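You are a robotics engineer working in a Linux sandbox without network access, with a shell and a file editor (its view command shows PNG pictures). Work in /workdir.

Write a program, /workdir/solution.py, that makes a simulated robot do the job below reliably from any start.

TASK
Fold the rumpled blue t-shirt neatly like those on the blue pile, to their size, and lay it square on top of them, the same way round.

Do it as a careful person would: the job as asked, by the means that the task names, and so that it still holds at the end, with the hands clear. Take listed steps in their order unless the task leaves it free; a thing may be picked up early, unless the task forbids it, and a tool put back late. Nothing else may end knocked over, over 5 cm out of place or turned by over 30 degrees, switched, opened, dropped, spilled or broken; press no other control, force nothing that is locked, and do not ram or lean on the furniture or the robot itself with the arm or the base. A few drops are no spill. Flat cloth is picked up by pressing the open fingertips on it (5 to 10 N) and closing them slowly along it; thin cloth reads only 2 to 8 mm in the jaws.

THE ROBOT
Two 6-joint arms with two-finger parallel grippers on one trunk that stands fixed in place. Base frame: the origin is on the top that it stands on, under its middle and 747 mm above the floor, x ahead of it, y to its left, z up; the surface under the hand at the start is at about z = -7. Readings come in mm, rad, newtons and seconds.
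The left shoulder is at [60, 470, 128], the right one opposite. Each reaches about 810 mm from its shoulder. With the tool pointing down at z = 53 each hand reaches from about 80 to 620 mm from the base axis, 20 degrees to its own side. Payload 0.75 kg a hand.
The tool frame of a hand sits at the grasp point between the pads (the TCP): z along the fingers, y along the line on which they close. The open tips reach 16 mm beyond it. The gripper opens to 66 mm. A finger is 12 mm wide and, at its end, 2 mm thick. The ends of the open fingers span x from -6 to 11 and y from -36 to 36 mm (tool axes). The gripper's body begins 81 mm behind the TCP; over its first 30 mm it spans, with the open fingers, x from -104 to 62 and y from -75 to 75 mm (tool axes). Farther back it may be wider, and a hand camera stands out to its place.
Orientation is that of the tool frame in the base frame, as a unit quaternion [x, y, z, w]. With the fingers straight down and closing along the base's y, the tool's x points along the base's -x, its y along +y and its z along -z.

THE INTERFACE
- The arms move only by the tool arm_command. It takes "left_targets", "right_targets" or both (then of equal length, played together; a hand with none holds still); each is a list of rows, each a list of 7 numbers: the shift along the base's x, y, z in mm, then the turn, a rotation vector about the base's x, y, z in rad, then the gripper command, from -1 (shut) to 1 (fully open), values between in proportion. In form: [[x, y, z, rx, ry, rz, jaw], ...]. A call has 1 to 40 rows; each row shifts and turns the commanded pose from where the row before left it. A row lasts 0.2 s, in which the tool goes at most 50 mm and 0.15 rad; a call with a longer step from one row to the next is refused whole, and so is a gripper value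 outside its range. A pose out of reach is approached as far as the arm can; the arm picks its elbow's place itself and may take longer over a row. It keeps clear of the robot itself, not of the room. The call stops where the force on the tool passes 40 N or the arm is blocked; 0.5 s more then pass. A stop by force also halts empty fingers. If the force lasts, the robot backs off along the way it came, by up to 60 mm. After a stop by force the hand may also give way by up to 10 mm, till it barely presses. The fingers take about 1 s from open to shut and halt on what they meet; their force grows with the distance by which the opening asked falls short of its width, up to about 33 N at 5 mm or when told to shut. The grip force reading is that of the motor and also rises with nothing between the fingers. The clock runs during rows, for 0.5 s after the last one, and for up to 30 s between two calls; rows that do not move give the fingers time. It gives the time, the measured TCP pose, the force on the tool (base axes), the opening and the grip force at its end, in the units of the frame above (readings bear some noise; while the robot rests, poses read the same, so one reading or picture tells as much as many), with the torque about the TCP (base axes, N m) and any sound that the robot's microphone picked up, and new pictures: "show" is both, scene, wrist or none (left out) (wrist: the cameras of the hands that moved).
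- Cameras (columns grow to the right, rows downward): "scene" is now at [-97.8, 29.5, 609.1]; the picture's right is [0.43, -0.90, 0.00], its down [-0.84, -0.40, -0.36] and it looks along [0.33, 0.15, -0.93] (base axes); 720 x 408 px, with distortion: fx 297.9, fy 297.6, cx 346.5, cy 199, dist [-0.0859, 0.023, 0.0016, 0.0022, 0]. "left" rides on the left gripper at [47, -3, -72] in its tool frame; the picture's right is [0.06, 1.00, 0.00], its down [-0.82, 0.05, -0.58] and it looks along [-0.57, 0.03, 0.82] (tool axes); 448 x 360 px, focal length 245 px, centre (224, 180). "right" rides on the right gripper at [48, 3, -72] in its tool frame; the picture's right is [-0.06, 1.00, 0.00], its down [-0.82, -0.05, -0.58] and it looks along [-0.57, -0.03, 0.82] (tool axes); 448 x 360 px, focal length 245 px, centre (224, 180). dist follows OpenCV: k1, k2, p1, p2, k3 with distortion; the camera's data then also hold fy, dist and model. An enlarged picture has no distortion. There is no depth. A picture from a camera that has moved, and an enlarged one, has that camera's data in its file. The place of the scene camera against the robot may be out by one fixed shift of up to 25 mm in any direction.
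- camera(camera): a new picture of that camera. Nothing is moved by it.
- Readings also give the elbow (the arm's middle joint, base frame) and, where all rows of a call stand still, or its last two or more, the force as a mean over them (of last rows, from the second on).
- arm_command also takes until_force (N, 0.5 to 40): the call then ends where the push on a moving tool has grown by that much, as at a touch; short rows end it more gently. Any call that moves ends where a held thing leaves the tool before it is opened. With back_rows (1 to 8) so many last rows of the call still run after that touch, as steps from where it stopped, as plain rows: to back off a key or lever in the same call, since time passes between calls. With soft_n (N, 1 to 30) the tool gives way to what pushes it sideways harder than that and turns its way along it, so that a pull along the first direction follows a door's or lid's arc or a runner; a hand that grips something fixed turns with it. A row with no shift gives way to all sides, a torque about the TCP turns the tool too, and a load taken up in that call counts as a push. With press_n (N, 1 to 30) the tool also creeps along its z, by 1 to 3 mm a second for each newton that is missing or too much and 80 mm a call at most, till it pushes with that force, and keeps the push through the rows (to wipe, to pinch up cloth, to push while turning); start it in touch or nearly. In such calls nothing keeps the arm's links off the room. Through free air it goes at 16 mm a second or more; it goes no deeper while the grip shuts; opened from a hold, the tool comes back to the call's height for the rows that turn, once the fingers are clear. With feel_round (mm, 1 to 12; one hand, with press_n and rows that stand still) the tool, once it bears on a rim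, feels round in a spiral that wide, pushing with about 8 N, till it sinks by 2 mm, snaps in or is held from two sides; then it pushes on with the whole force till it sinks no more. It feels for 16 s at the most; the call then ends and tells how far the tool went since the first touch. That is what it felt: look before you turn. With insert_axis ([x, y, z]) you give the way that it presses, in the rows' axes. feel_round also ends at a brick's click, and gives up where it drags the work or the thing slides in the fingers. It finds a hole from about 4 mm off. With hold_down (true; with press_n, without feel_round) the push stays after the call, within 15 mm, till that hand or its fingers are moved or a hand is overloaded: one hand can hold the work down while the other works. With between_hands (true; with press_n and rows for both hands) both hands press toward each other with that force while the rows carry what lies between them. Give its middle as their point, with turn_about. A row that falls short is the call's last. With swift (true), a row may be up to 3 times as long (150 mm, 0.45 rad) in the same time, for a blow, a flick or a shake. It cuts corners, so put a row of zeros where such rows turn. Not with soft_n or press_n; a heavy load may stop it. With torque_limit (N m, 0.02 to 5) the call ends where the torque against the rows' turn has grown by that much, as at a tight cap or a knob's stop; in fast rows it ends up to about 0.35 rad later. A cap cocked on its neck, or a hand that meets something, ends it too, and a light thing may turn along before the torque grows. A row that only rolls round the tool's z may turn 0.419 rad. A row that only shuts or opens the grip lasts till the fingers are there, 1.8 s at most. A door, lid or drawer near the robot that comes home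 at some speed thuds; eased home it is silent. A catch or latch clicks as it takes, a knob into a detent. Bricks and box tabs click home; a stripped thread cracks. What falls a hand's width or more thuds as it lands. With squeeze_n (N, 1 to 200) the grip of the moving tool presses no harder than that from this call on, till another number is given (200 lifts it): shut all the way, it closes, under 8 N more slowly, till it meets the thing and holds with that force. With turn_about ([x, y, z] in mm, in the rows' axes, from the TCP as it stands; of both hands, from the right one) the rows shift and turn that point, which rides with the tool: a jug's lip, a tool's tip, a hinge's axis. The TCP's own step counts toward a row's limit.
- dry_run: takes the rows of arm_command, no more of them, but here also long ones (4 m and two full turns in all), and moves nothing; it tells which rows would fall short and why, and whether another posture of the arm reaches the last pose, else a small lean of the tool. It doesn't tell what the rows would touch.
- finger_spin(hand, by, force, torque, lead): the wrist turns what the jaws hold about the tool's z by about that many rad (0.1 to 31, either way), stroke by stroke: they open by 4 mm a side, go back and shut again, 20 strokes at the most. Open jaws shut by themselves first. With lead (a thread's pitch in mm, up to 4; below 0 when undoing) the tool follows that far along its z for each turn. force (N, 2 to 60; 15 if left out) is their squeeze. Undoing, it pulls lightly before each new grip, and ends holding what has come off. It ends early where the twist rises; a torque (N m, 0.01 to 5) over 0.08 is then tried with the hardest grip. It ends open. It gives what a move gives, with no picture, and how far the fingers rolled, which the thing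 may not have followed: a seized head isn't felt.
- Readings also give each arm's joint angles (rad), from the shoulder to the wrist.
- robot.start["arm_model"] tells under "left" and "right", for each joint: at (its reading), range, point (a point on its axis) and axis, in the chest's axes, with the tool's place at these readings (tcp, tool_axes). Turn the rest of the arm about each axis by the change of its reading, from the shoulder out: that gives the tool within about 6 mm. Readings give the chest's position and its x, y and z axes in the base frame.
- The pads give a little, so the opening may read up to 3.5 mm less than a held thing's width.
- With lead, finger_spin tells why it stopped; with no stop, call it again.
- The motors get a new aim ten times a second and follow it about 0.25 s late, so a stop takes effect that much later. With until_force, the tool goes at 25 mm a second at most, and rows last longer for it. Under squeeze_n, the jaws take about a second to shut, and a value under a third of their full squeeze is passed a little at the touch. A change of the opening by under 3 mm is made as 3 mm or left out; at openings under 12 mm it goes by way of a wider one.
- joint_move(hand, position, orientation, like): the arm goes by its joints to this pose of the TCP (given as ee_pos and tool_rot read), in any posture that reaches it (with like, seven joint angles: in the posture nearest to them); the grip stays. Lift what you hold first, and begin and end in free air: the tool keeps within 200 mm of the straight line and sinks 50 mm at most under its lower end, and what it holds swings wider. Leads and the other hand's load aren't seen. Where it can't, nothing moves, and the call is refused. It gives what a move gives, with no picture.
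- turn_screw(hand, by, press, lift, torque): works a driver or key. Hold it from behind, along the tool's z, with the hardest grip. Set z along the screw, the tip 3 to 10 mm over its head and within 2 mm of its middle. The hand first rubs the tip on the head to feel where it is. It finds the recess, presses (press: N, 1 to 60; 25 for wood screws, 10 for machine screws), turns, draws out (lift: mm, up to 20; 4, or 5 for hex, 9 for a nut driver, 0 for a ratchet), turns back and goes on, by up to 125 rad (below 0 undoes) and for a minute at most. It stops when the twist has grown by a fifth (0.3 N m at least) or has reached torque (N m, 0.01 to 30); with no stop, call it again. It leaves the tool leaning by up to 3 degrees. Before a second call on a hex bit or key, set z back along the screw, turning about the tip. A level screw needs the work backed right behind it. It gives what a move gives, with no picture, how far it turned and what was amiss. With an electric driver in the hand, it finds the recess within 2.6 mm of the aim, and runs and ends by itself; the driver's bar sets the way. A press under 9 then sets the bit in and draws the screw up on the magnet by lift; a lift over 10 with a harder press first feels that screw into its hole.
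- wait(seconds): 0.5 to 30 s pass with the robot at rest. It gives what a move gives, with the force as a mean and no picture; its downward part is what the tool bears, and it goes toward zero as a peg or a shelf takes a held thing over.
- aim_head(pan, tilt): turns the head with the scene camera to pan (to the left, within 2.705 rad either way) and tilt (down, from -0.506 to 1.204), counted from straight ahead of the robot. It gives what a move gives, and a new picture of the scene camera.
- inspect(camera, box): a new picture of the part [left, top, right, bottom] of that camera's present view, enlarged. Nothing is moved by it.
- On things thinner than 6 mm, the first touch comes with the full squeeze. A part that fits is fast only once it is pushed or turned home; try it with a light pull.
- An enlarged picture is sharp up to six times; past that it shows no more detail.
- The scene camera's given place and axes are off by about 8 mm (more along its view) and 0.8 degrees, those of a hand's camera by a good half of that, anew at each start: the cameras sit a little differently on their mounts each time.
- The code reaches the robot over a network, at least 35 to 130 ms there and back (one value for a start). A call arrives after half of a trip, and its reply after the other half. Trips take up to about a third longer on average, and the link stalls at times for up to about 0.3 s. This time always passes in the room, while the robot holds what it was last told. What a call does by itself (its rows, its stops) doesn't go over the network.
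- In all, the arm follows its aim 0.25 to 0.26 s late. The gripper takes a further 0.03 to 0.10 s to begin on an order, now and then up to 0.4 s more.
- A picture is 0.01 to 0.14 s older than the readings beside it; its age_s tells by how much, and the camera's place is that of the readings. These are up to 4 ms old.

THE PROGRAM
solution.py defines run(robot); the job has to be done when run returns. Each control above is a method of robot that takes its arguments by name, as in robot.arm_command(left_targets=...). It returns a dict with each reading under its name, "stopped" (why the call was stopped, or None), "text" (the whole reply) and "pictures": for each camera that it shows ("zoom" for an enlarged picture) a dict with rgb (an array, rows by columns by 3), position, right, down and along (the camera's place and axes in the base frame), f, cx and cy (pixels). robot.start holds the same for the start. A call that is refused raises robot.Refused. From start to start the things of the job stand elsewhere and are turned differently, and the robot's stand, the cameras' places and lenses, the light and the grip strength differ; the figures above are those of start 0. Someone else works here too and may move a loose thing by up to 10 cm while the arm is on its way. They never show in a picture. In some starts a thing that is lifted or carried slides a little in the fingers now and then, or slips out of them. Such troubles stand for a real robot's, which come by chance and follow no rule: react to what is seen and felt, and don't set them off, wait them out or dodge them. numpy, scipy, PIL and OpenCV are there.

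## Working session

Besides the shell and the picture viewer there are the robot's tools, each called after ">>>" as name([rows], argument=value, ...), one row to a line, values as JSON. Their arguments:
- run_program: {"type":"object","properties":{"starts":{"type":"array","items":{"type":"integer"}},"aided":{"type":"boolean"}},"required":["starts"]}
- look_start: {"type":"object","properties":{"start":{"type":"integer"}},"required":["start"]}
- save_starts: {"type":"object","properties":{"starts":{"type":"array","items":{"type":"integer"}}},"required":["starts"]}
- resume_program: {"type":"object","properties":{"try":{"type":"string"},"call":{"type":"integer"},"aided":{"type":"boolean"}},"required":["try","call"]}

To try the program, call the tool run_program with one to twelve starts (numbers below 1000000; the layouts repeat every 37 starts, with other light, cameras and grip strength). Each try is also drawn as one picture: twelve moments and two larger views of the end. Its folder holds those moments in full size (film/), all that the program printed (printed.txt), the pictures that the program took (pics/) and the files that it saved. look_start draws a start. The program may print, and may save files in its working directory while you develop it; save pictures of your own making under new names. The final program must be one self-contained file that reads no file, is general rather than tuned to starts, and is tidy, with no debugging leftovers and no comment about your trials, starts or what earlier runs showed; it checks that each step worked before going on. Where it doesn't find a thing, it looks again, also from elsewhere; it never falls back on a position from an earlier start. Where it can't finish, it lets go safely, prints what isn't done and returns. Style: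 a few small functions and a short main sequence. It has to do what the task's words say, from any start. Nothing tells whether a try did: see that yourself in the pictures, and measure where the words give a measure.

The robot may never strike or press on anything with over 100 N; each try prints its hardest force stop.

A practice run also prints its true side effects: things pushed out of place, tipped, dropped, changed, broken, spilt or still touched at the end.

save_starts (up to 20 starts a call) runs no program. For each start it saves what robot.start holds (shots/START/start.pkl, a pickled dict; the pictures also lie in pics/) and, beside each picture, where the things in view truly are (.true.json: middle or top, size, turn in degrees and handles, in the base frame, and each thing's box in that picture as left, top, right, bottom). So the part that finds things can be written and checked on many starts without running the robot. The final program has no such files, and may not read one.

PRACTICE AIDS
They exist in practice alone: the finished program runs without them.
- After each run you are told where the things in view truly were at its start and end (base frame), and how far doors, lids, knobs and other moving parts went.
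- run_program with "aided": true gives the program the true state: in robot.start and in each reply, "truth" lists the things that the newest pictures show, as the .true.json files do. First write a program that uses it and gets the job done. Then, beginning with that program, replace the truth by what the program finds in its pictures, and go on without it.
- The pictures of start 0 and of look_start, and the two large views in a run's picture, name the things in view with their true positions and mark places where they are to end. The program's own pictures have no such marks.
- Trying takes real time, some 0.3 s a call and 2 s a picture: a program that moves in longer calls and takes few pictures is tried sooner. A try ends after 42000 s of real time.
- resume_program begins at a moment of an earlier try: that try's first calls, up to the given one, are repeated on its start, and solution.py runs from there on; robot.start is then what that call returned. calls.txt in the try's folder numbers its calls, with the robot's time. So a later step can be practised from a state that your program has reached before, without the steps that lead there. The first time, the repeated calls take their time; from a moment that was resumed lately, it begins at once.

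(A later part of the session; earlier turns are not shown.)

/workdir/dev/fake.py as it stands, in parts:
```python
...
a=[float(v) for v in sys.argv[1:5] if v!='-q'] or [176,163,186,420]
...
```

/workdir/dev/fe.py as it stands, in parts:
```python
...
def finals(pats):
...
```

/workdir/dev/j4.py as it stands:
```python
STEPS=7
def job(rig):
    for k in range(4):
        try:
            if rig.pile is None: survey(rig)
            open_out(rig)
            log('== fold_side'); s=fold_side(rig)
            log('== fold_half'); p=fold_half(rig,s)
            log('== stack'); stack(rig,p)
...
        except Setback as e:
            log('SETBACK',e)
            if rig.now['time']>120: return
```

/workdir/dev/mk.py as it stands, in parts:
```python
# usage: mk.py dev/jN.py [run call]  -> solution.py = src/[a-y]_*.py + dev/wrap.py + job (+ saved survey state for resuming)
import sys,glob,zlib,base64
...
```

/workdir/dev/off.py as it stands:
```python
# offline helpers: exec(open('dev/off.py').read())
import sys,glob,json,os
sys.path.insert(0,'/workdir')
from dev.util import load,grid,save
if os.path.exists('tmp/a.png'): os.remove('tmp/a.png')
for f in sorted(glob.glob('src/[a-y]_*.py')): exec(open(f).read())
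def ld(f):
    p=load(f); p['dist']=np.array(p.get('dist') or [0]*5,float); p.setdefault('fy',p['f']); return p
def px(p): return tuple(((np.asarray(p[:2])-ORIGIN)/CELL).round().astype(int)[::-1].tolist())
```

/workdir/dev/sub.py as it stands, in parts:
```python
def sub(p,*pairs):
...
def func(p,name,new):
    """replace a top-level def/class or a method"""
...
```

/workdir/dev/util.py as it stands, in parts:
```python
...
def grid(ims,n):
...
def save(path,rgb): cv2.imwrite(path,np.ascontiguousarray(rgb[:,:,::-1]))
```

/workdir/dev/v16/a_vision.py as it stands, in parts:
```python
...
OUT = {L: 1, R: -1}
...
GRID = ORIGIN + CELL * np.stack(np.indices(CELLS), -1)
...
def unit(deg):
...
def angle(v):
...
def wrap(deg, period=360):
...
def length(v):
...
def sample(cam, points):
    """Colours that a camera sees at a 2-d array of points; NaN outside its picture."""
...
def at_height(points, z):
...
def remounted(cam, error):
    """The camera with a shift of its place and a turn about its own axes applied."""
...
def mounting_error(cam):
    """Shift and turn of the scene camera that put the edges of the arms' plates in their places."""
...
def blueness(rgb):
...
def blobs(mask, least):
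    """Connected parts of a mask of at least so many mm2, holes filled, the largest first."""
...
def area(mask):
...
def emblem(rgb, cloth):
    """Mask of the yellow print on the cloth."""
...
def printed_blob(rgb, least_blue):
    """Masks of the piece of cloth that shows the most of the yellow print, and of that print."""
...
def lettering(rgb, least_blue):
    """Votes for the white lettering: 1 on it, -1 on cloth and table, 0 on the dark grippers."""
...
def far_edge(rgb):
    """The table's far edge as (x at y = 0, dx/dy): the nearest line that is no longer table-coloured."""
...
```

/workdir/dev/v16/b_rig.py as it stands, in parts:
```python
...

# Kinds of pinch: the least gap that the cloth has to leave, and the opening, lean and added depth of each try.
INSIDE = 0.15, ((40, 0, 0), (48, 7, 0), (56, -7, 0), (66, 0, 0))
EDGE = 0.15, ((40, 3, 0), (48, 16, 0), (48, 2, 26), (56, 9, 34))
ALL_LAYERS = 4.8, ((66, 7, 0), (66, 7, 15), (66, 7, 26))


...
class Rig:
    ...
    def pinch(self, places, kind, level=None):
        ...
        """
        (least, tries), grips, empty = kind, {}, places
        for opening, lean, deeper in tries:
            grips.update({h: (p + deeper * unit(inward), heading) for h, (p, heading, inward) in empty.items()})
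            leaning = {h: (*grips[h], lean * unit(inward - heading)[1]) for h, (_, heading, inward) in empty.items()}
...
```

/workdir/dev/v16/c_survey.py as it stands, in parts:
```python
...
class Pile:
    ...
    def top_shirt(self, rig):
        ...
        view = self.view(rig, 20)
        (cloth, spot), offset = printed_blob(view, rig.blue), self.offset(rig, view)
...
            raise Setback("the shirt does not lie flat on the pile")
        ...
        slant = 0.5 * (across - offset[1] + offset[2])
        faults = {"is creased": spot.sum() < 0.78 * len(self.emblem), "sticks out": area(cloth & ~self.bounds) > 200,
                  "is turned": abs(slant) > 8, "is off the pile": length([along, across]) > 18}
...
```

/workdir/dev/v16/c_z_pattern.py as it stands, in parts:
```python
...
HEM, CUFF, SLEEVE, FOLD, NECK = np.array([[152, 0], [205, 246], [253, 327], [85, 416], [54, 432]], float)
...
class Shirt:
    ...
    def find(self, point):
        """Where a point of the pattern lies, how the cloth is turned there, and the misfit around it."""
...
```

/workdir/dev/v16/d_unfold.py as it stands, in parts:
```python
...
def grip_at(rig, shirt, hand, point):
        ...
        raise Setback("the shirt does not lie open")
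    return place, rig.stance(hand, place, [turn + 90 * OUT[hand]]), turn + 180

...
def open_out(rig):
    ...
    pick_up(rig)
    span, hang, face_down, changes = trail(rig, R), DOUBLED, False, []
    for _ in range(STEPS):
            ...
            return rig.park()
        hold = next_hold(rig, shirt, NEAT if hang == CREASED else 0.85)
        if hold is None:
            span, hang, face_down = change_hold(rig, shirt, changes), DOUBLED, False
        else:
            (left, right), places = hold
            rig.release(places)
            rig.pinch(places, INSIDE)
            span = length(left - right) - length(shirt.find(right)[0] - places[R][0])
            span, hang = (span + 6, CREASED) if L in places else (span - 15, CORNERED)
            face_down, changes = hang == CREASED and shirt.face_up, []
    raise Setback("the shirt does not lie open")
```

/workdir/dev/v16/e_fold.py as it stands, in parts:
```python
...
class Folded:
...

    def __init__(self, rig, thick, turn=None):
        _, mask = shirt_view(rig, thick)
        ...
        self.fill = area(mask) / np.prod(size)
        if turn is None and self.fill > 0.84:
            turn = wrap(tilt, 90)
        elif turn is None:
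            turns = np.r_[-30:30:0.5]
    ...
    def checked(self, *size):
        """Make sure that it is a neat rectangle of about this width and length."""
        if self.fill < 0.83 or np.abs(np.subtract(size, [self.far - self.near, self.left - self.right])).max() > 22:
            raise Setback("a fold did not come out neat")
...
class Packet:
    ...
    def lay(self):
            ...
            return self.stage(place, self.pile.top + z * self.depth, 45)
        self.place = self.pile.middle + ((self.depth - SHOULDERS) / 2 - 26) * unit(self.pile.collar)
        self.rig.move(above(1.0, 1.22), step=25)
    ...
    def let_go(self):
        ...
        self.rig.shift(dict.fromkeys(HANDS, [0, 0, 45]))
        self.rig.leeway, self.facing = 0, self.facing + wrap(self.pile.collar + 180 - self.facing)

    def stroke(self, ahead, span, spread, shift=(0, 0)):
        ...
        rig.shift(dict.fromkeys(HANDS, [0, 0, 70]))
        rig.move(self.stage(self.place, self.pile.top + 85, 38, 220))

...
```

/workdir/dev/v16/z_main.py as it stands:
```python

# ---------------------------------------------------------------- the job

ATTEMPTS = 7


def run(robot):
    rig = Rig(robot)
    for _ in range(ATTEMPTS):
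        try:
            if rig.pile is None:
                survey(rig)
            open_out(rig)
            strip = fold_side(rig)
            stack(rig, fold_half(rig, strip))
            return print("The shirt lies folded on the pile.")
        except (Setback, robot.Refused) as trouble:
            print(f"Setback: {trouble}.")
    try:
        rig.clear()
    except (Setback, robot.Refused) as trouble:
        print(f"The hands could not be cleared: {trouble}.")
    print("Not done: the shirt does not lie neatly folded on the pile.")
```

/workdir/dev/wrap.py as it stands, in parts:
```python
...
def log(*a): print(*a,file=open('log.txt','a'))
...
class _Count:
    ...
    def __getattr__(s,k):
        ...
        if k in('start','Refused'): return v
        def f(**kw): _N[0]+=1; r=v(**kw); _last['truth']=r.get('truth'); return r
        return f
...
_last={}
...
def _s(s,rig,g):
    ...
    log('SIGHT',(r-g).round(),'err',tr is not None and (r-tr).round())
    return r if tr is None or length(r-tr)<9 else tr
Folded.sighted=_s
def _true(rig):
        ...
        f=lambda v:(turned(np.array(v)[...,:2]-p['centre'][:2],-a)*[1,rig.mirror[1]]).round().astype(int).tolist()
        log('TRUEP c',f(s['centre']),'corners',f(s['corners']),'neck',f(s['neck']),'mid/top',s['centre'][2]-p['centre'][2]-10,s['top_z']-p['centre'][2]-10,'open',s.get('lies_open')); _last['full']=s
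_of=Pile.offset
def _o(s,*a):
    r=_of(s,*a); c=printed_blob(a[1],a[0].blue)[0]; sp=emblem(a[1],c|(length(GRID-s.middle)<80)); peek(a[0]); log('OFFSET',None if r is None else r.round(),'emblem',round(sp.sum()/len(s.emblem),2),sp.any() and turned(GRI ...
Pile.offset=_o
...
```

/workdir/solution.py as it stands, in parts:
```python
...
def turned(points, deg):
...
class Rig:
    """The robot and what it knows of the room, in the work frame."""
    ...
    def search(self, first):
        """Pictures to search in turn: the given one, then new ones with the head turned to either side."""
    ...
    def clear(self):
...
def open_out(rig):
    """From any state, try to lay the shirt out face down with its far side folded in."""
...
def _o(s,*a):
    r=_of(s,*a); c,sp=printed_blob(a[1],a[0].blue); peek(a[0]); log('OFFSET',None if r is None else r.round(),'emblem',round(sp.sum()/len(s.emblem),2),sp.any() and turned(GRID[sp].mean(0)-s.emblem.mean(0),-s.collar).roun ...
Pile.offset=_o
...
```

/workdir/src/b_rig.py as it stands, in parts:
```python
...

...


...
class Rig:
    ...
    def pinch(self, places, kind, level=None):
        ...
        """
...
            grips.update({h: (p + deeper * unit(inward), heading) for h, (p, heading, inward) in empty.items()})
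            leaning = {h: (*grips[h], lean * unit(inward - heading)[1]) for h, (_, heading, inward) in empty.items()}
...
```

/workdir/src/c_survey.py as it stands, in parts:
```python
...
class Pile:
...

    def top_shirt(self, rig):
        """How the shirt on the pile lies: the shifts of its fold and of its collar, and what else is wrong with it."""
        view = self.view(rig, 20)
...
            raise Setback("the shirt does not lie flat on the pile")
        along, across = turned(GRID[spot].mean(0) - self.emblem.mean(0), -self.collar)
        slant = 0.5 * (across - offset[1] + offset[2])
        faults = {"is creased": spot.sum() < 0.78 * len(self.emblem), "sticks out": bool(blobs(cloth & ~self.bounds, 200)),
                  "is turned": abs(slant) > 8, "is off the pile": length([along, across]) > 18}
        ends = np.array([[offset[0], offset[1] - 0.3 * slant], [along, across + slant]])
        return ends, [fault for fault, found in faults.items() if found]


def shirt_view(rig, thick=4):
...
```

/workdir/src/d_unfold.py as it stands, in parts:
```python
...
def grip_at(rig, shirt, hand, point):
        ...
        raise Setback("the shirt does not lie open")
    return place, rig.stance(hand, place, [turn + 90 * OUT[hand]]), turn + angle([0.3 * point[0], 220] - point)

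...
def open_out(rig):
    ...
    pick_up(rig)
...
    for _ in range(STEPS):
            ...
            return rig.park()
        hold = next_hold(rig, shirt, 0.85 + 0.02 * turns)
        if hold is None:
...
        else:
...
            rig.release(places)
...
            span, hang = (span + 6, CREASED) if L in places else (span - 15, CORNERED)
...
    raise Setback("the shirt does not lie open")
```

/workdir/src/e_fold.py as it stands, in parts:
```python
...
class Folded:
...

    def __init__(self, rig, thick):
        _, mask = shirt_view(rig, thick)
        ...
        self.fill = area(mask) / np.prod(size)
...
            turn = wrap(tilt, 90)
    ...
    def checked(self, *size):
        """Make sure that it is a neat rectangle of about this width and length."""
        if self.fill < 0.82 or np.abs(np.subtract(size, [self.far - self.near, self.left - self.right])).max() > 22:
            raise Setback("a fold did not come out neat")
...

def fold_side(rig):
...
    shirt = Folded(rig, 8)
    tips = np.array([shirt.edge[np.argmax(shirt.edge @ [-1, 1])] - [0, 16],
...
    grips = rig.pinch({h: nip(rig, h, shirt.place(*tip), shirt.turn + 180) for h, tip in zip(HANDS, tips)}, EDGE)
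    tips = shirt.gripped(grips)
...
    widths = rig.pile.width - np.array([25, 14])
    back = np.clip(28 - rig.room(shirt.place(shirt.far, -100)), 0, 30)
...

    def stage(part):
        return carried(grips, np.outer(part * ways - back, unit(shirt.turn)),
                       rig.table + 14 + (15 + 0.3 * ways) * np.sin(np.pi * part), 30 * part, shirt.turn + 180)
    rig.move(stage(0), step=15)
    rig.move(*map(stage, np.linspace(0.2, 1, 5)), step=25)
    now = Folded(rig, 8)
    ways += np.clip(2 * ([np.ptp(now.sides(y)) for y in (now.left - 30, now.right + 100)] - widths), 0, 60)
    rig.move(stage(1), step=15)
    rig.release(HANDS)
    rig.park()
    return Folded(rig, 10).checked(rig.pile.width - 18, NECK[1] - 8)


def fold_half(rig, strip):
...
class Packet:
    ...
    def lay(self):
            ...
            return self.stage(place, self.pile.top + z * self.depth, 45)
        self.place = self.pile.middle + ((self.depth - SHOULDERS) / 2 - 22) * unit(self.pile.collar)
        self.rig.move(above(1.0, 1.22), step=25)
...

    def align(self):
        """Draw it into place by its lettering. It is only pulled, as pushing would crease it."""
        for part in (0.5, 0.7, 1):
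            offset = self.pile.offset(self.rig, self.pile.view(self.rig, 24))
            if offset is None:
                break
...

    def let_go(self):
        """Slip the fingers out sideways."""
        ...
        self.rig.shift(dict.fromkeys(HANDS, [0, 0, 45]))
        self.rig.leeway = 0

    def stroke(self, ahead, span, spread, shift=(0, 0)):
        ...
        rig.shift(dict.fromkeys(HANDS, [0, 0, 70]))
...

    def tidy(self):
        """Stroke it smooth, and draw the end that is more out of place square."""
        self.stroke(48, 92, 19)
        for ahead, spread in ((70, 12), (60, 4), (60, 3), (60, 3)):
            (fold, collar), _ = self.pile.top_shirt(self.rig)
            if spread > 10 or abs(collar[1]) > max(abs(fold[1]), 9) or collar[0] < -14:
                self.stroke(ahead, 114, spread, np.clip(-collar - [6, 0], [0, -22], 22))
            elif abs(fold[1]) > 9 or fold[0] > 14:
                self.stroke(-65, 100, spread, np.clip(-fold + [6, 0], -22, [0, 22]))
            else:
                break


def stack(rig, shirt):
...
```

View /workdir/tmp/a.png

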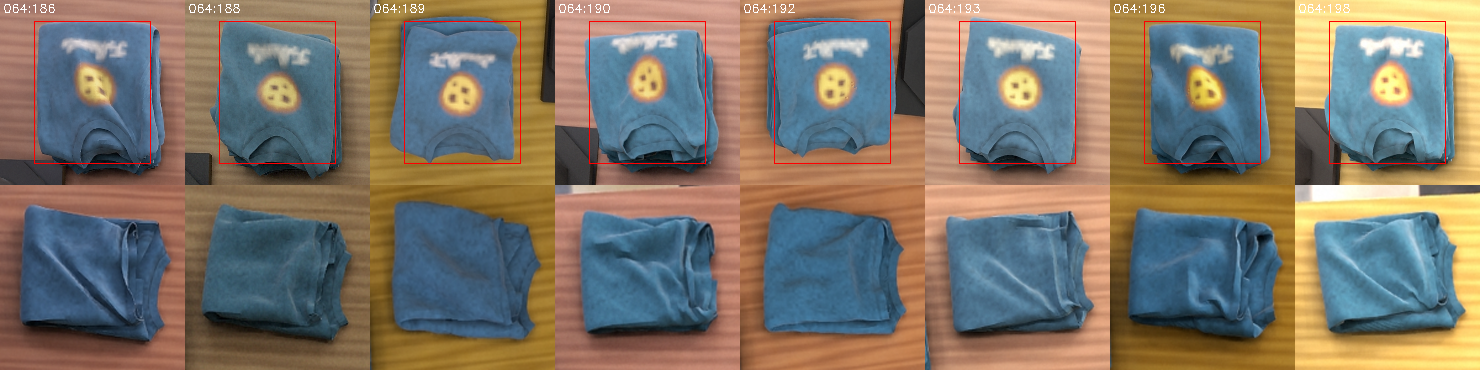

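```bash
cd /workdir && diff -q src dev/v16; cat > tmp/ed.py <<'EOF'
exec(open('dev/sub.py').read())
p='src/b_rig.py'
sub(p,'''# Kinds of pinch: the least gap that the cloth has to leave, and the opening, lean and added depth of each try.
INSIDE = 0.15, ((40, 0, 0), (48, 7, 0), (56, -7, 0), (66, 0, 0))
EDGE = 0.15, ((40, 3, 0), (48, 16, 0), (48, 2, 26), (56, 9, 34))
ALL_LAYERS = 4.8, ((66, 7, 0), (66, 7, 15), (66, 7, 26))
''','''# Kinds of pinch: for each try the opening, the lean, the added depth and the least gap that the cloth has to leave.
INSIDE = (47, 0, 0, 2.95), (56, 8, 4, 2.95), (56, -8, 18, 0.15), (56, 0, 32, 0.15)
EDGE = (40, 3, 0, 0.15), (48, 12, 8, 0.15), (48, 2, 26, 0.15), (56, 9, 34, 0.15)
ALL_LAYERS = (66, 7, 0, 4.8), (66, 7, 15, 4.8), (66, 7, 26, 4.8)
''','''        (least, tries), grips, empty = kind, {}, places
        for opening, lean, deeper in tries:
''','''        grips, empty = {}, places
        for opening, lean, deeper, least in kind:
''')
p='src/d_unfold.py'
sub(p,"[turn + 90 * OUT[hand]]), turn + 180","[turn + 90 * OUT[hand]]), turn + angle([0.3 * point[0], 220] - point)",
"span, hang, face_down, changes = trail(rig, R), DOUBLED, False, []","span, hang, face_down, changes, turns = trail(rig, R), DOUBLED, False, [], 0",
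"next_hold(rig, shirt, NEAT if hang == CREASED else 0.85)","next_hold(rig, shirt, 0.85 + 0.02 * turns)",
"span, hang, face_down = change_hold(rig, shirt, changes), DOUBLED, False","span, hang, face_down, turns = change_hold(rig, shirt, changes), DOUBLED, False, 0",
'''            (left, right), places = hold
            rig.release(places)
            rig.pinch(places, INSIDE)
            span = length(left - right) - length(shirt.find(right)[0] - places[R][0])
''','''            pair, places = hold
            rig.release(places)
            grips = rig.pinch(places, INSIDE)
            span = length(pair[0] - pair[1]) - sum(length(shirt.find(pair[int(h == R)])[0] - grips[h][0]) for h in grips)
''',"face_down, changes = hang == CREASED and shirt.face_up, []","face_down, changes, turns = hang == CREASED and shirt.face_up, [], turns + (hang == CREASED)")
p='src/c_survey.py'
sub(p,'''        (cloth, spot), offset = printed_blob(view, rig.blue), self.offset(rig, view)
''','''        cloth, offset = (blueness(view) > rig.blue) & (self.distance(GRID) < 90), self.offset(rig, view)
        spot = emblem(view, cloth | (length(GRID - self.middle) < 80))
''','area(cloth & ~self.bounds) > 200','bool(blobs(cloth & ~self.bounds, 200))')
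p='src/e_fold.py'
func(p,'fold_side','''
def fold_side(rig):
    """Fold the near side in, by its sleeve and its corner of the hem, to the width of the pile."""
    shirt = Folded(rig, 8)
    tips = np.array([shirt.edge[np.argmax(shirt.edge @ [-1, 1])] - [0, 16],
                     shirt.edge[np.argmax(shirt.edge @ [-1, -0.4])] + [4, 2]])
    grips = rig.pinch({h: nip(rig, h, shirt.place(*tip), shirt.turn + 180) for h, tip in zip(HANDS, tips)}, EDGE)
    tips = shirt.gripped(grips)
    droop = np.clip(tips[1, 1] - (shirt.right + NECK[1] - SLEEVE[1] - 5), 0, 25)
    grips[R] = grips[R][0] - shirt.place(0, droop), grips[R][1] + 0.4 * droop
    widths = rig.pile.width - np.array([25, 14])
    back = np.clip(28 - rig.room(shirt.place(shirt.far, -100)), 0, 30)
    ways = 2 * ([shirt.sides(y)[1] - x for x, y in tips] - widths) - [35, 38]

    def stage(part):
        return carried(grips, np.outer(part * ways - back, unit(shirt.turn)),
                       rig.table + 14 + (15 + 0.3 * ways) * np.sin(np.pi * part), 30 * part, shirt.turn + 180)
    rig.move(stage(0), step=15)
    rig.move(*map(stage, np.linspace(0.2, 1, 5)), step=25)
    now = Folded(rig, 8)
    ways += np.clip(2 * ([np.ptp(now.sides(y)) for y in (now.left - 30, now.right + 100)] - widths), 0, 60)
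    rig.move(stage(1), step=15)
    rig.release(HANDS)
    rig.park()
    return Folded(rig, 10).checked(rig.pile.width - 18, NECK[1] - 8)
''')
sub(p,'''    def __init__(self, rig, thick, turn=None):''','''    def __init__(self, rig, thick):''','''        if turn is None and self.fill > 0.84:''','''        if self.fill > 0.84:''','''        elif turn is None:''','''        else:''',
"/ 2 - 26) * unit","/ 2 - 22) * unit","self.fill < 0.83","self.fill < 0.82")
func(p,'align','''
    def align(self):
        """Draw it into place by its lettering. It is only pulled, as pushing would crease it."""
        for part in (0.5, 0.7, 1):
            offset = self.pile.offset(self.rig, self.pile.view(self.rig, 24))
            if offset is None:
                break
            short = (self.depth + SHOULDERS - self.pile.length) / 2 - 2 - offset[0]
            self.place = self.place + max(part * short, -4) * unit(self.pile.collar)
            self.rig.settle(self.stage(self.place, self.pile.top + 26, 45, self.rig.span()))
''')
sub(p,"        self.rig.leeway, self.facing = 0, self.facing + wrap(self.pile.collar + 180 - self.facing)\n","        self.rig.leeway = 0\n",
"rig.move(self.stage(self.place, self.pile.top + 85, 38, 220))","rig.move(self.stage(self.place + 20 * unit(self.outward(R)), self.pile.top + 85, 38, 220))")
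sub('dev/wrap.py',"c,sp=printed_blob(a[1],a[0].blue);","c=printed_blob(a[1],a[0].blue)[0]; sp=emblem(a[1],c|(length(GRID-s.middle)<80));",
"s.get('lies_open'))","s.get('lies_open')); _last['full']=s")
sub('dev/j4.py',"return log('DONE')","log('FULL',_last.get('full')); return log('DONE')")
EOF
python3 tmp/ed.py && python3 dev/fake.py 200 250 180 420 -q && python3 dev/fake.py 130 225 4 640 -q && cat > tmp/t.py <<'EOF'
__name__='x'
exec(open('dev/fe.py').read())
for d,rig,v0,t in finals(['059_*','060_*','061_*','064_*']):
    try: e,f=rig.pile.top_shirt(rig); print(d[5:],e.round().astype(int).tolist(),f)
    except Setback as e: print(d[5:],e)
EOF
python3 tmp/t.py; grep -h "open_out.pinch.grip" runs/06[0-4]_*/log.txt | grep -v "|l" | grep -o " g[0-9.]*" | sort | uniq -c | tr -s ' \n' ' '
```

```text
fold_side
fold_half
stack
lay
trail
clear
ok
fold_side
fold_half
stack
lay
trail
clear
ok
059_start81 [[-1, 2], [-4, 15]] []
059_start84 [[3, -1], [5, -3]] []
059_start86 [[-5, 6], [-10, 5]] ['sticks out']
059_start88 [[-5, -7], [-3, 11]] []
059_start91 [[5, -7], [6, -18]] []
059_start96 [[4, 1], [6, -1]] []
060_start111 [[-4, -9], [-7, -7]] ['sticks out']
060_start113 [[9, -1], [11, 24]] ['is turned']
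060_start116 [[22, -35], [18, 20]] ['sticks out', 'is turned', 'is off the pile']
060_start119 [[9, -1], [11, 17]] []
060_start120 [[10, -6], [4, 22]] ['is turned']
060_start122 [[12, 1], [15, 17]] ['is off the pile']
060_start126 [[17, 7], [13, 30]] ['is turned', 'is off the pile']
060_start75 [[8, 7], [12, 21]] ['is off the pile']
060_start86 [[-15, -23], [-25, 20]] ['is creased', 'sticks out', 'is turned', 'is off the pile']
060_start87 [[3, -3], [6, 32]] ['is turned', 'is off the pile']
060_start94 [[10, 3], [9, 24]] ['sticks out', 'is turned']
061_start111 [[-14, 2], [-16, 38]] ['is turned', 'is off the pile']
061_start119 [[5, 0], [5, 11]] []
061_start86 [[16, 37], [14, -2]] ['sticks out', 'is turned']
061_start87 [[4, -2], [1, -31]] ['is turned', 'is off the pile']
064_start186 [[5, 5], [3, 1]] []
064_start188 [[15, 4], [17, 3]] []
064_start189 [[13, -1], [10, -4]] []
064_start190 [[-9, -6], [-6, 4]] []
064_start192 [[-5, 2], [-4, 7]] []
064_start193 [[5, 8], [9, 2]] []
064_start196 [[13, 0], [10, 5]] []
064_start198 [[0, 9], [3, 4]] []
 2 g0.0 1 g2.6 1 g2.9 1 g3.0 3 g3.2 1 g3.3 1 g3.4 3 g3.5 1 g3.6 2 g3.7 2 g3.8 6 g3.9 6 g4.0 3 g4.1 2 g4.2 1 g4.3 1 g4.4 1 g4.5 2 g4.6 1 g4.9 1 g57.7 
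```

```bash
cd /workdir && grep -h "^SIGHT" runs/06[0-4]_*/log.txt | sed 's/SIGHT//' | tr -d '.' | tr -s ' ' | tr '\n' ';'; cat > tmp/ed.py <<'EOF'
exec(open('dev/sub.py').read())
sub('dev/wrap.py',"return r if tr is None or length(r-tr)<9 else tr","return r")
func('src/c_survey.py','top_shirt','''
    def top_shirt(self, rig):
        """How the shirt on the pile lies: the shifts of its fold and of its collar, and what is wrong with it."""
        view = self.view(rig, 20)
        cloth, offset = (blueness(view) > rig.blue) & (self.distance(GRID) < 90), self.offset(rig, view)
        spot = emblem(view, cloth | (length(GRID - self.middle) < 80))
        if offset is None or spot.sum() < 0.3 * len(self.emblem):
            return np.zeros((2, 2)), ["does not show its print"]
        shift = turned(GRID[spot].mean(0) - self.emblem.mean(0), -self.collar)
        slant = 0.5 * (shift[1] - offset[1] + offset[2])
        ends = np.array([offset[:2] - [0, 0.3 * slant], shift + [0, slant]]) - [5, 1]
        faults = {"is creased": spot.sum() < 0.8 * len(self.emblem), "sticks out": blobs(cloth & ~self.bounds, 200),
                  "is turned": abs(slant) > 8, "is off the pile": (np.abs(ends) > [19, 16]).any()}
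        return ends, [fault for fault, found in faults.items() if found]
''')
func('src/e_fold.py','tidy','''
    def tidy(self):
        """Stroke it smooth, and draw the end that is more out of place square; it is never pushed together."""
        self.stroke(48, 92, 19)
        for ahead, spread in ((70, 12), (60, 4), (60, 3), (60, 3), (60, 3)):
            (fold, collar), _ = self.pile.top_shirt(self.rig)
            if spread > 10 or abs(collar[1]) > max(abs(fold[1]), 9) or collar[0] < -13:
                self.stroke(ahead, 114, spread, np.clip(-collar - [5, 0], [0, -22], 22))
            elif abs(fold[1]) > 9 or fold[0] > 13:
                self.stroke(-65, 100, spread, np.clip(-fold + [5, 0], -22, [0, 22]))
            else:
                break
''')
open('src/z_main.py','w').write('''

# ---------------------------------------------------------------- the job

ATTEMPTS = 8
PATIENCE = 1000  # seconds after which no new attempt is begun


def run(robot):
    rig = Rig(robot)
    for _ in range(ATTEMPTS):
        try:
            if rig.pile is None:
                survey(rig)
            open_out(rig)
            strip = fold_side(rig)
            stack(rig, fold_half(rig, strip))
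            return print("The shirt lies folded on the pile.")
        except (Setback, robot.Refused) as trouble:
            print(f"Setback: {trouble}.")
        if rig.now["time"] > PATIENCE:
            break
    try:
        rig.clear()
    except (Setback, robot.Refused) as trouble:
        print(f"The hands could not be cleared: {trouble}.")
    print("Not done: the shirt does not lie neatly folded on the pile.")
''')
EOF
python3 tmp/ed.py && sed -i 's/^TS=\[/TS=[[[0,3],[2,14]],/' dev/fake.py && python3 dev/fake.py 200 250 180 420 -q | tail -1 && python3 dev/mk.py dev/j4.py && grep -c "droop\|^INSIDE = (47\|does not show its print" solution.py; python3 - <<'EOF'
import glob,re,collections
E=collections.defaultdict(set)
for f in glob.glob('runs/0[3-6]*/log.txt'):
    m=re.search(r'^survey (\S+) \[\s*(\S+)',open(f).read(),re.M)
    if m: n=int(re.search(r'start(\d+)',f)[1]); E[n%37].add((n,int(float(m[2]))//10*10))
print({k:sorted(E[k]) for k in sorted(E)})
EOF
```

```text
 [-6 18] err [-0 -4]; [-15 18] err [-2 -1]; [-21 27] err [ 1 -3]; [-18 3] err [-3 -5]; [ 0 18] err [-1 -5]; [-12 6] err [-2 -0]; [-3 12] err [ 7 -3]; [ 0 27] err [-1 1]; [-15 27] err [-3 -2]; [-18 6] err [ 1 -3]; [-9 18] err [-4 -4]; [-9 15] err [-0 1]; [-6 24] err [-1 -4]; [-6 6] err [-0 -1]; [-15 3] err [-0 -3]; [-15 21] err [-3 -2]; [-12 0] err [ 5 -9]; [ 0 18] err [-3 -3]; [ 0 18] err [ 1 -2]; [0 6] err [-2 0]; [-6 3] err [4 0]; [-12 21] err [-2 1]; [-21 24] err [-3 -2]; [-6 15] err [-3 -1]; [-18 6] err [-0 -3]; [-12 24] err [-5 -3]; [-6 27] err [ 1 -5]; [-15 9] err [ 1 -3]; [-9 0] err [-2 2]; [9 9] err [-3 -3];ok
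4
{0: [(37, 630), (74, 630), (111, 630), (148, 630)], 1: [(38, 480), (75, 480), (186, 480)], 2: [(39, 400), (113, 400), (150, 390), (187, 400)], 3: [(40, 460), (114, 260), (188, 460)], 4: [(41, 590), (189, 640)], 5: [(42, 440), (116, 440), (190, 440)], 6: [(43, 360), (191, 370)], 7: [(81, 620), (192, 630)], 8: [(45, 420), (119, 420), (156, 420), (193, 420)], 9: [(46, 680), (120, 740)], 10: [(84, 420), (195, 420)], 11: [(48, 430), (122, 430), (196, 430)], 12: [(86, 350), (86, 360), (123, 360), (197, 360)], 13: [(87, 410), (124, 400), (198, 400)], 14: [(88, 460)], 15: [(126, 600), (163, 640)], 16: [(90, 400)], 17: [(91, 440)], 20: [(94, 390)], 21: [(58, 480)], 22: [(96, 420)], 23: [(60, 360)], 24: [(98, 300)], 25: [(62, 440)]}
```

```bash
cd /workdir && cat > tmp/t.py <<'EOF'
exec(open('dev/off.py').read())
import re
o=[];R_={}
for d in sorted(glob.glob('runs/01[89]_*'))+['runs/060_start114','runs/059_start98','runs/064_start188']:
    fs=sorted(glob.glob(d+'/pics/*_scene.png')); cams=[ld(f) for f in fs]; cam=min(cams,key=lambda c:abs(c['right'][0]))
    cam=remounted(cam,mounting_error(cam)); e=far_edge(sample(cam,at_height(GRID,-4))); n=int(re.search(r'start(\d+)',d)[1])
    R_[n]=(n%37,int(e[0]),round(e[1],2))
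    if e[0]<350 or n==188:
        im=np.ascontiguousarray(cv2.resize(cam['rgb'],(480,272))); cv2.putText(im,f'{n} {e[0]}',(5,20),0,.6,(255,0,0),2); o.append(im)
print(sorted((a,b,float(c)) for a,b,c in R_.values())); save('tmp/a.png',grid(o,3))
EOF
python3 tmp/t.py
```

```text
[(0, 636, 0.05), (1, 484, -0.01), (2, 400, 0.04), (3, 268, -0.01), (3, 468, -0.02), (3, 468, 0.0), (4, 592, 0.08), (5, 440, -0.07), (6, 368, -0.04), (8, 420, -0.1), (11, 432, -0.03), (12, 360, 0.12), (15, 424, -0.12), (18, 252, -0.11), (19, 332, -0.06), (21, 480, -0.05), (23, 368, -0.1), (24, 308, -0.03), (24, 608, -0.02), (25, 440, 0.01), (26, 416, -0.01), (27, 612, 0.01), (28, 432, -0.06), (31, 432, 0.1), (32, 364, -0.09), (34, 440, 0.09), (35, 364, -0.1)]
```

View /workdir/tmp/a.png

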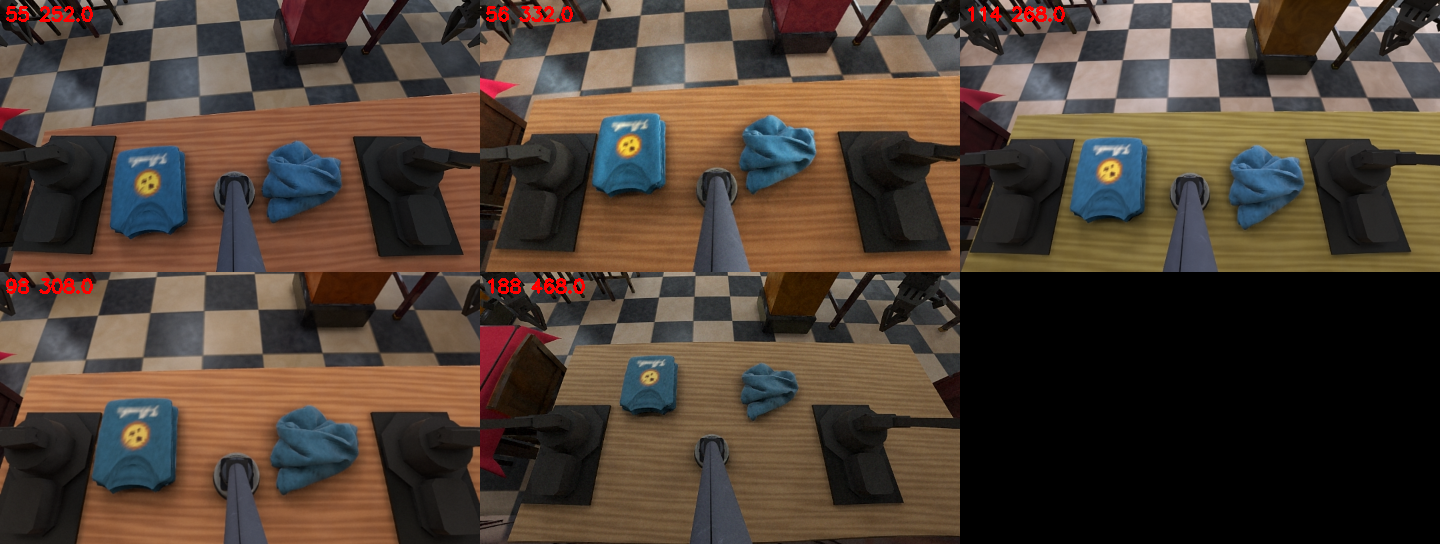

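>>> run_program(starts=[236,238,241,245,246,248,249,251,252,254,255,258], aided=true)

```text
start 236: the program ran to its end; ended at 415 s after 213 calls; force stops 0; side effects: none; picture: runs/065_start236/film.png
truly, at the start (base frame, mm): rumpled blue t-shirt middle [255.0, -147.0, 18.0], its own corners (two of the hem, then the upper outer ends) [[242.0, -133.0, -6.0], [246.0, -199.0, -6.0], [249.0, -241.0, -2.0], [230.0, -51.0, -7.0]], the middle of its top edge [202.0, -249.0, -6.0], 24% lying open; folded blue t-shirt middle [257.0, 242.0, 44.0], turned 84.0 degrees; folded blue t-shirt middle [244.0, 244.0, 23.0], turned 85.0 degrees; folded blue t-shirt middle [252.0, 240.0, 3.0], turned 83.0 degrees
truly, at the end (base frame, mm): rumpled blue t-shirt middle [249.0, 217.0, 69.0], its own corners (two of the hem, then the upper outer ends) [[144.0, 185.0, 60.0], [157.0, 269.0, 65.0], [236.0, 184.0, 71.0], [253.0, 260.0, 59.0]], the middle of its top edge [140.0, 215.0, 60.0], 25% lying open; folded blue t-shirt middle [254.0, 241.0, 44.0], turned 85.0 degrees; folded blue t-shirt middle [243.0, 244.0, 23.0], turned 85.0 degrees; folded blue t-shirt middle [252.0, 240.0, 3.0], turned 83.0 degrees

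start 238: the program ran to its end; ended at 287 s after 148 calls; force stops 0; side effects: none; picture: runs/065_start238/film.png
truly, at the start (base frame, mm): rumpled blue t-shirt middle [224.0, -90.0, 17.0], its own corners (two of the hem, then the upper outer ends) [[210.0, -77.0, -8.0], [219.0, -143.0, -7.0], [226.0, -185.0, -3.0], [191.0, 3.0, -8.0]], the middle of its top edge [180.0, -196.0, -7.0], 24% lying open; folded blue t-shirt middle [176.0, 239.0, 43.0], turned 91.0 degrees; folded blue t-shirt middle [163.0, 239.0, 22.0], turned 92.0 degrees; folded blue t-shirt middle [171.0, 236.0, 1.0], turned 90.0 degrees
truly, at the end (base frame, mm): rumpled blue t-shirt middle [180.0, 245.0, 69.0], its own corners (two of the hem, then the upper outer ends) [[85.0, 244.0, 60.0], [93.0, 277.0, 59.0], [154.0, 218.0, 68.0], [157.0, 317.0, 65.0]], the middle of its top edge [93.0, 161.0, 70.0], 23% lying open; folded blue t-shirt middle [175.0, 239.0, 43.0], turned 91.0 degrees; folded blue t-shirt middle [162.0, 240.0, 22.0], turned 92.0 degrees; folded blue t-shirt middle [171.0, 236.0, 1.0], turned 90.0 degrees

start 241: the program ran to its end; ended at 269 s after 138 calls; force stops 0; side effects: none; picture: runs/065_start241/film.png
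truly, at the start (base frame, mm): rumpled blue t-shirt middle [105.0, -163.0, 18.0], its own corners (two of the hem, then the upper outer ends) [[86.0, -160.0, -6.0], [131.0, -209.0, -6.0], [160.0, -240.0, -2.0], [25.0, -105.0, -7.0]], the middle of its top edge [129.0, -275.0, -6.0], 24% lying open
truly, at the end (base frame, mm): rumpled blue t-shirt middle [103.0, 203.0, 68.0], its own corners (two of the hem, then the upper outer ends) [[17.0, 130.0, 59.0], [21.0, 193.0, 64.0], [86.0, 158.0, 72.0], [99.0, 222.0, 68.0]], the middle of its top edge [6.0, 163.0, 62.0], 26% lying open; folded blue t-shirt middle [90.0, 214.0, 44.0], turned 99.0 degrees; folded blue t-shirt middle [83.0, 232.0, 23.0], turned 95.0 degrees; folded blue t-shirt middle [92.0, 232.0, 2.0], turned 92.0 degrees

start 245: the program ran to its end; ended at 272 s after 141 calls; force stops 0; side effects: none; picture: runs/065_start245/film.png
truly, at the start (base frame, mm): rumpled blue t-shirt middle [126.0, -220.0, 19.0], its own corners (two of the hem, then the upper outer ends) [[110.0, -211.0, -6.0], [135.0, -273.0, -6.0], [152.0, -312.0, -2.0], [71.0, -138.0, -6.0]], the middle of its top edge [111.0, -334.0, -5.0], 24% lying open; folded blue t-shirt middle [114.0, 224.0, 45.0], turned 96.0 degrees; folded blue t-shirt middle [101.0, 223.0, 24.0], turned 97.0 degrees; folded blue t-shirt middle [110.0, 221.0, 3.0], turned 95.0 degrees
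truly, at the end (base frame, mm): rumpled blue t-shirt middle [121.0, 211.0, 70.0], its own corners (two of the hem, then the upper outer ends) [[23.0, 183.0, 64.0], [26.0, 221.0, 65.0], [100.0, 183.0, 70.0], [104.0, 269.0, 64.0]], the middle of its top edge [38.0, 189.0, 67.0], 24% lying open; folded blue t-shirt middle [113.0, 225.0, 45.0], turned 96.0 degrees; folded blue t-shirt middle [101.0, 223.0, 24.0], turned 97.0 degrees; folded blue t-shirt middle [110.0, 221.0, 3.0], turned 95.0 degrees

start 246: the program ran to its end; ended at 366 s after 199 calls; force stops 1, the hardest at 51 N; side effects: shop shirt is still touched; picture: runs/065_start246/film.png
truly, at the start (base frame, mm): rumpled blue t-shirt middle [130.0, 190.0, 22.0], its own corners (two of the hem, then the upper outer ends) [[148.0, 186.0, -2.0], [107.0, 239.0, -2.0], [81.0, 272.0, 2.0], [205.0, 126.0, -2.0]], the middle of its top edge [114.0, 304.0, -2.0], 24% lying open; folded blue t-shirt middle [123.0, -234.0, 49.0], turned -88.0 degrees; folded blue t-shirt middle [136.0, -235.0, 28.0], turned -87.0 degrees; folded blue t-shirt middle [128.0, -231.0, 7.0], turned -90.0 degrees
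truly, at the end (base frame, mm): rumpled blue t-shirt middle [332.0, 59.0, 3.0], its own corners (two of the hem, then the upper outer ends) [[110.0, 213.0, -2.0], [142.0, -79.0, -2.0], [444.0, -162.0, 17.0], [431.0, 284.0, 13.0]], the middle of its top edge [405.0, 56.0, -1.0], 78% lying open; folded blue t-shirt middle [123.0, -234.0, 49.0], turned -88.0 degrees; folded blue t-shirt middle [128.0, -231.0, 7.0], turned -90.0 degrees; folded blue t-shirt middle [136.0, -235.0, 28.0], turned -87.0 degrees

start 248: the program ran to its end; ended at 301 s after 155 calls; force stops 0; side effects: none; picture: runs/065_start248/film.png
truly, at the start (base frame, mm): rumpled blue t-shirt middle [246.0, -270.0, 21.0], its own corners (two of the hem, then the upper outer ends) [[228.0, -266.0, -4.0], [270.0, -318.0, -4.0], [297.0, -351.0, 0.0], [170.0, -207.0, -4.0]], the middle of its top edge [263.0, -384.0, -4.0], 24% lying open; folded blue t-shirt middle [188.0, 191.0, 47.0], turned 91.0 degrees; folded blue t-shirt middle [175.0, 192.0, 26.0], turned 92.0 degrees; folded blue t-shirt middle [183.0, 189.0, 5.0], turned 89.0 degrees
truly, at the end (base frame, mm): rumpled blue t-shirt middle [188.0, 186.0, 70.0], its own corners (two of the hem, then the upper outer ends) [[94.0, 173.0, 72.0], [116.0, 245.0, 64.0], [163.0, 147.0, 80.0], [159.0, 219.0, 66.0]], the middle of its top edge [76.0, 180.0, 59.0], 28% lying open; folded blue t-shirt middle [186.0, 188.0, 47.0], turned 89.0 degrees; folded blue t-shirt middle [176.0, 190.0, 26.0], turned 91.0 degrees; folded blue t-shirt middle [183.0, 189.0, 5.0], turned 89.0 degrees

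start 249: the program ran to its end; ended at 311 s after 163 calls; force stops 0; side effects: none; picture: runs/065_start249/film.png
truly, at the start (base frame, mm): rumpled blue t-shirt middle [101.0, 208.0, 25.0], its own corners (two of the hem, then the upper outer ends) [[120.0, 209.0, 1.0], [66.0, 248.0, 1.0], [32.0, 273.0, 5.0], [191.0, 166.0, 0.0]], the middle of its top edge [55.0, 314.0, 1.0], 24% lying open; folded blue t-shirt middle [124.0, -239.0, 52.0], turned -91.0 degrees; folded blue t-shirt middle [137.0, -240.0, 30.0], turned -90.0 degrees; folded blue t-shirt middle [128.0, -236.0, 10.0], turned -92.0 degrees
truly, at the end (base frame, mm): rumpled blue t-shirt middle [104.0, -224.0, 76.0], its own corners (two of the hem, then the upper outer ends) [[212.0, -195.0, 64.0], [163.0, -259.0, 79.0], [144.0, -168.0, 79.0], [129.0, -256.0, 86.0]], the middle of its top edge [212.0, -247.0, 64.0], 26% lying open; folded blue t-shirt middle [125.0, -232.0, 52.0], turned -93.0 degrees; folded blue t-shirt middle [135.0, -237.0, 30.0], turned -91.0 degrees; folded blue t-shirt middle [128.0, -237.0, 10.0], turned -92.0 degrees

start 251: the program ran to its end; ended at 433 s after 222 calls; force stops 0; side effects: none; picture: runs/065_start251/film.png
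truly, at the start (base frame, mm): rumpled blue t-shirt middle [206.0, -161.0, 23.0], its own corners (two of the hem, then the upper outer ends) [[188.0, -157.0, -2.0], [229.0, -209.0, -1.0], [255.0, -242.0, 3.0], [132.0, -96.0, -2.0]], the middle of its top edge [221.0, -275.0, -1.0], 24% lying open; folded blue t-shirt middle [241.0, 240.0, 49.0], turned 90.0 degrees; folded blue t-shirt middle [228.0, 241.0, 28.0], turned 91.0 degrees; folded blue t-shirt middle [237.0, 238.0, 7.0], turned 89.0 degrees
truly, at the end (base frame, mm): rumpled blue t-shirt middle [235.0, 232.0, 74.0], its own corners (two of the hem, then the upper outer ends) [[135.0, 221.0, 68.0], [149.0, 265.0, 66.0], [209.0, 184.0, 82.0], [229.0, 289.0, 77.0]], the middle of its top edge [130.0, 211.0, 67.0], 25% lying open; folded blue t-shirt middle [239.0, 234.0, 49.0], turned 88.0 degrees; folded blue t-shirt middle [229.0, 239.0, 28.0], turned 90.0 degrees; folded blue t-shirt middle [237.0, 238.0, 7.0], turned 89.0 degrees

start 252: the program ran to its end; ended at 372 s after 203 calls; force stops 2, the hardest at 55 N; side effects: shop shirt is still touched; picture: runs/065_start252/film.png
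truly, at the start (base frame, mm): rumpled blue t-shirt middle [260.0, -223.0, 16.0], its own corners (two of the hem, then the upper outer ends) [[246.0, -210.0, -8.0], [257.0, -276.0, -8.0], [265.0, -318.0, -4.0], [224.0, -131.0, -9.0]], the middle of its top edge [219.0, -331.0, -8.0], 24% lying open; folded blue t-shirt middle [237.0, 188.0, 43.0], turned 89.0 degrees; folded blue t-shirt middle [224.0, 189.0, 21.0], turned 90.0 degrees; folded blue t-shirt middle [233.0, 186.0, 1.0], turned 88.0 degrees
truly, at the end (base frame, mm): rumpled blue t-shirt middle [325.0, -102.0, -2.0], its own corners (two of the hem, then the upper outer ends) [[263.0, -41.0, -8.0], [438.0, 146.0, 17.0], [133.0, -26.0, -4.0], [427.0, -343.0, 1.0]], the middle of its top edge [205.0, -229.0, -8.0], 63% lying open; folded blue t-shirt middle [233.0, 186.0, 1.0], turned 88.0 degrees; folded blue t-shirt middle [236.0, 182.0, 43.0], turned 86.0 degrees; folded blue t-shirt middle [226.0, 187.0, 21.0], turned 89.0 degrees

start 254: the program ran to its end; ended at 15 s after 14 calls; force stops 0; side effects: none; picture: runs/065_start254/film.png
truly, at the start (base frame, mm): rumpled blue t-shirt middle [201.0, -236.0, 23.0], its own corners (two of the hem, then the upper outer ends) [[182.0, -235.0, -2.0], [231.0, -280.0, -1.0], [262.0, -309.0, 3.0], [116.0, -185.0, -2.0]], the middle of its top edge [234.0, -346.0, -1.0], 24% lying open; folded blue t-shirt middle [122.0, 195.0, 49.0], turned 95.0 degrees; folded blue t-shirt middle [109.0, 195.0, 28.0], turned 96.0 degrees; folded blue t-shirt middle [118.0, 192.0, 7.0], turned 93.0 degrees
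truly, at the end (base frame, mm): rumpled blue t-shirt middle [201.0, -236.0, 23.0], its own corners (two of the hem, then the upper outer ends) [[182.0, -235.0, -2.0], [231.0, -280.0, -1.0], [262.0, -309.0, 3.0], [116.0, -185.0, -2.0]], the middle of its top edge [234.0, -346.0, -1.0], 24% lying open

start 255: the program ran to its end; ended at 279 s after 145 calls; force stops 0; side effects: none; picture: runs/065_start255/film.png
truly, at the start (base frame, mm): rumpled blue t-shirt middle [186.0, -168.0, 18.0], its own corners (two of the hem, then the upper outer ends) [[171.0, -158.0, -6.0], [191.0, -221.0, -6.0], [205.0, -261.0, -2.0], [138.0, -82.0, -7.0]], the middle of its top edge [162.0, -280.0, -6.0], 24% lying open; folded blue t-shirt middle [116.0, 232.0, 44.0], turned 94.0 degrees; folded blue t-shirt middle [103.0, 232.0, 23.0], turned 95.0 degrees; folded blue t-shirt middle [112.0, 229.0, 3.0], turned 93.0 degrees
truly, at the end (base frame, mm): rumpled blue t-shirt middle [130.0, 223.0, 67.0], its own corners (two of the hem, then the upper outer ends) [[45.0, 206.0, 65.0], [36.0, 266.0, 60.0], [115.0, 184.0, 69.0], [109.0, 260.0, 60.0]], the middle of its top edge [20.0, 206.0, 59.0], 27% lying open; folded blue t-shirt middle [116.0, 232.0, 44.0], turned 94.0 degrees; folded blue t-shirt middle [103.0, 232.0, 23.0], turned 95.0 degrees; folded blue t-shirt middle [112.0, 229.0, 3.0], turned 93.0 degrees

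start 258: the program ran to its end; ended at 389 s after 217 calls; force stops 4, the hardest at 66 N; side effects: shop shirt is still touched; picture: runs/065_start258/film.png
truly, at the start (base frame, mm): rumpled blue t-shirt middle [262.0, -180.0, 22.0], its own corners (two of the hem, then the upper outer ends) [[248.0, -167.0, -3.0], [257.0, -233.0, -3.0], [263.0, -275.0, 1.0], [230.0, -87.0, -3.0]], the middle of its top edge [218.0, -286.0, -3.0], 24% lying open; folded blue t-shirt middle [210.0, 226.0, 48.0], turned 89.0 degrees; folded blue t-shirt middle [197.0, 227.0, 27.0], turned 90.0 degrees; folded blue t-shirt middle [205.0, 223.0, 6.0], turned 87.0 degrees
truly, at the end (base frame, mm): rumpled blue t-shirt middle [334.0, -62.0, 4.0], its own corners (two of the hem, then the upper outer ends) [[407.0, 178.0, 8.0], [213.0, 43.0, 5.0], [292.0, -280.0, 19.0], [224.0, -35.0, 18.0]], the middle of its top edge [401.0, -212.0, 14.0], 55% lying open; folded blue t-shirt middle [199.0, 223.0, 6.0], turned 76.0 degrees; folded blue t-shirt middle [202.0, 220.0, 48.0], turned 77.0 degrees; folded blue t-shirt middle [194.0, 231.0, 27.0], turned 78.0 degrees
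```

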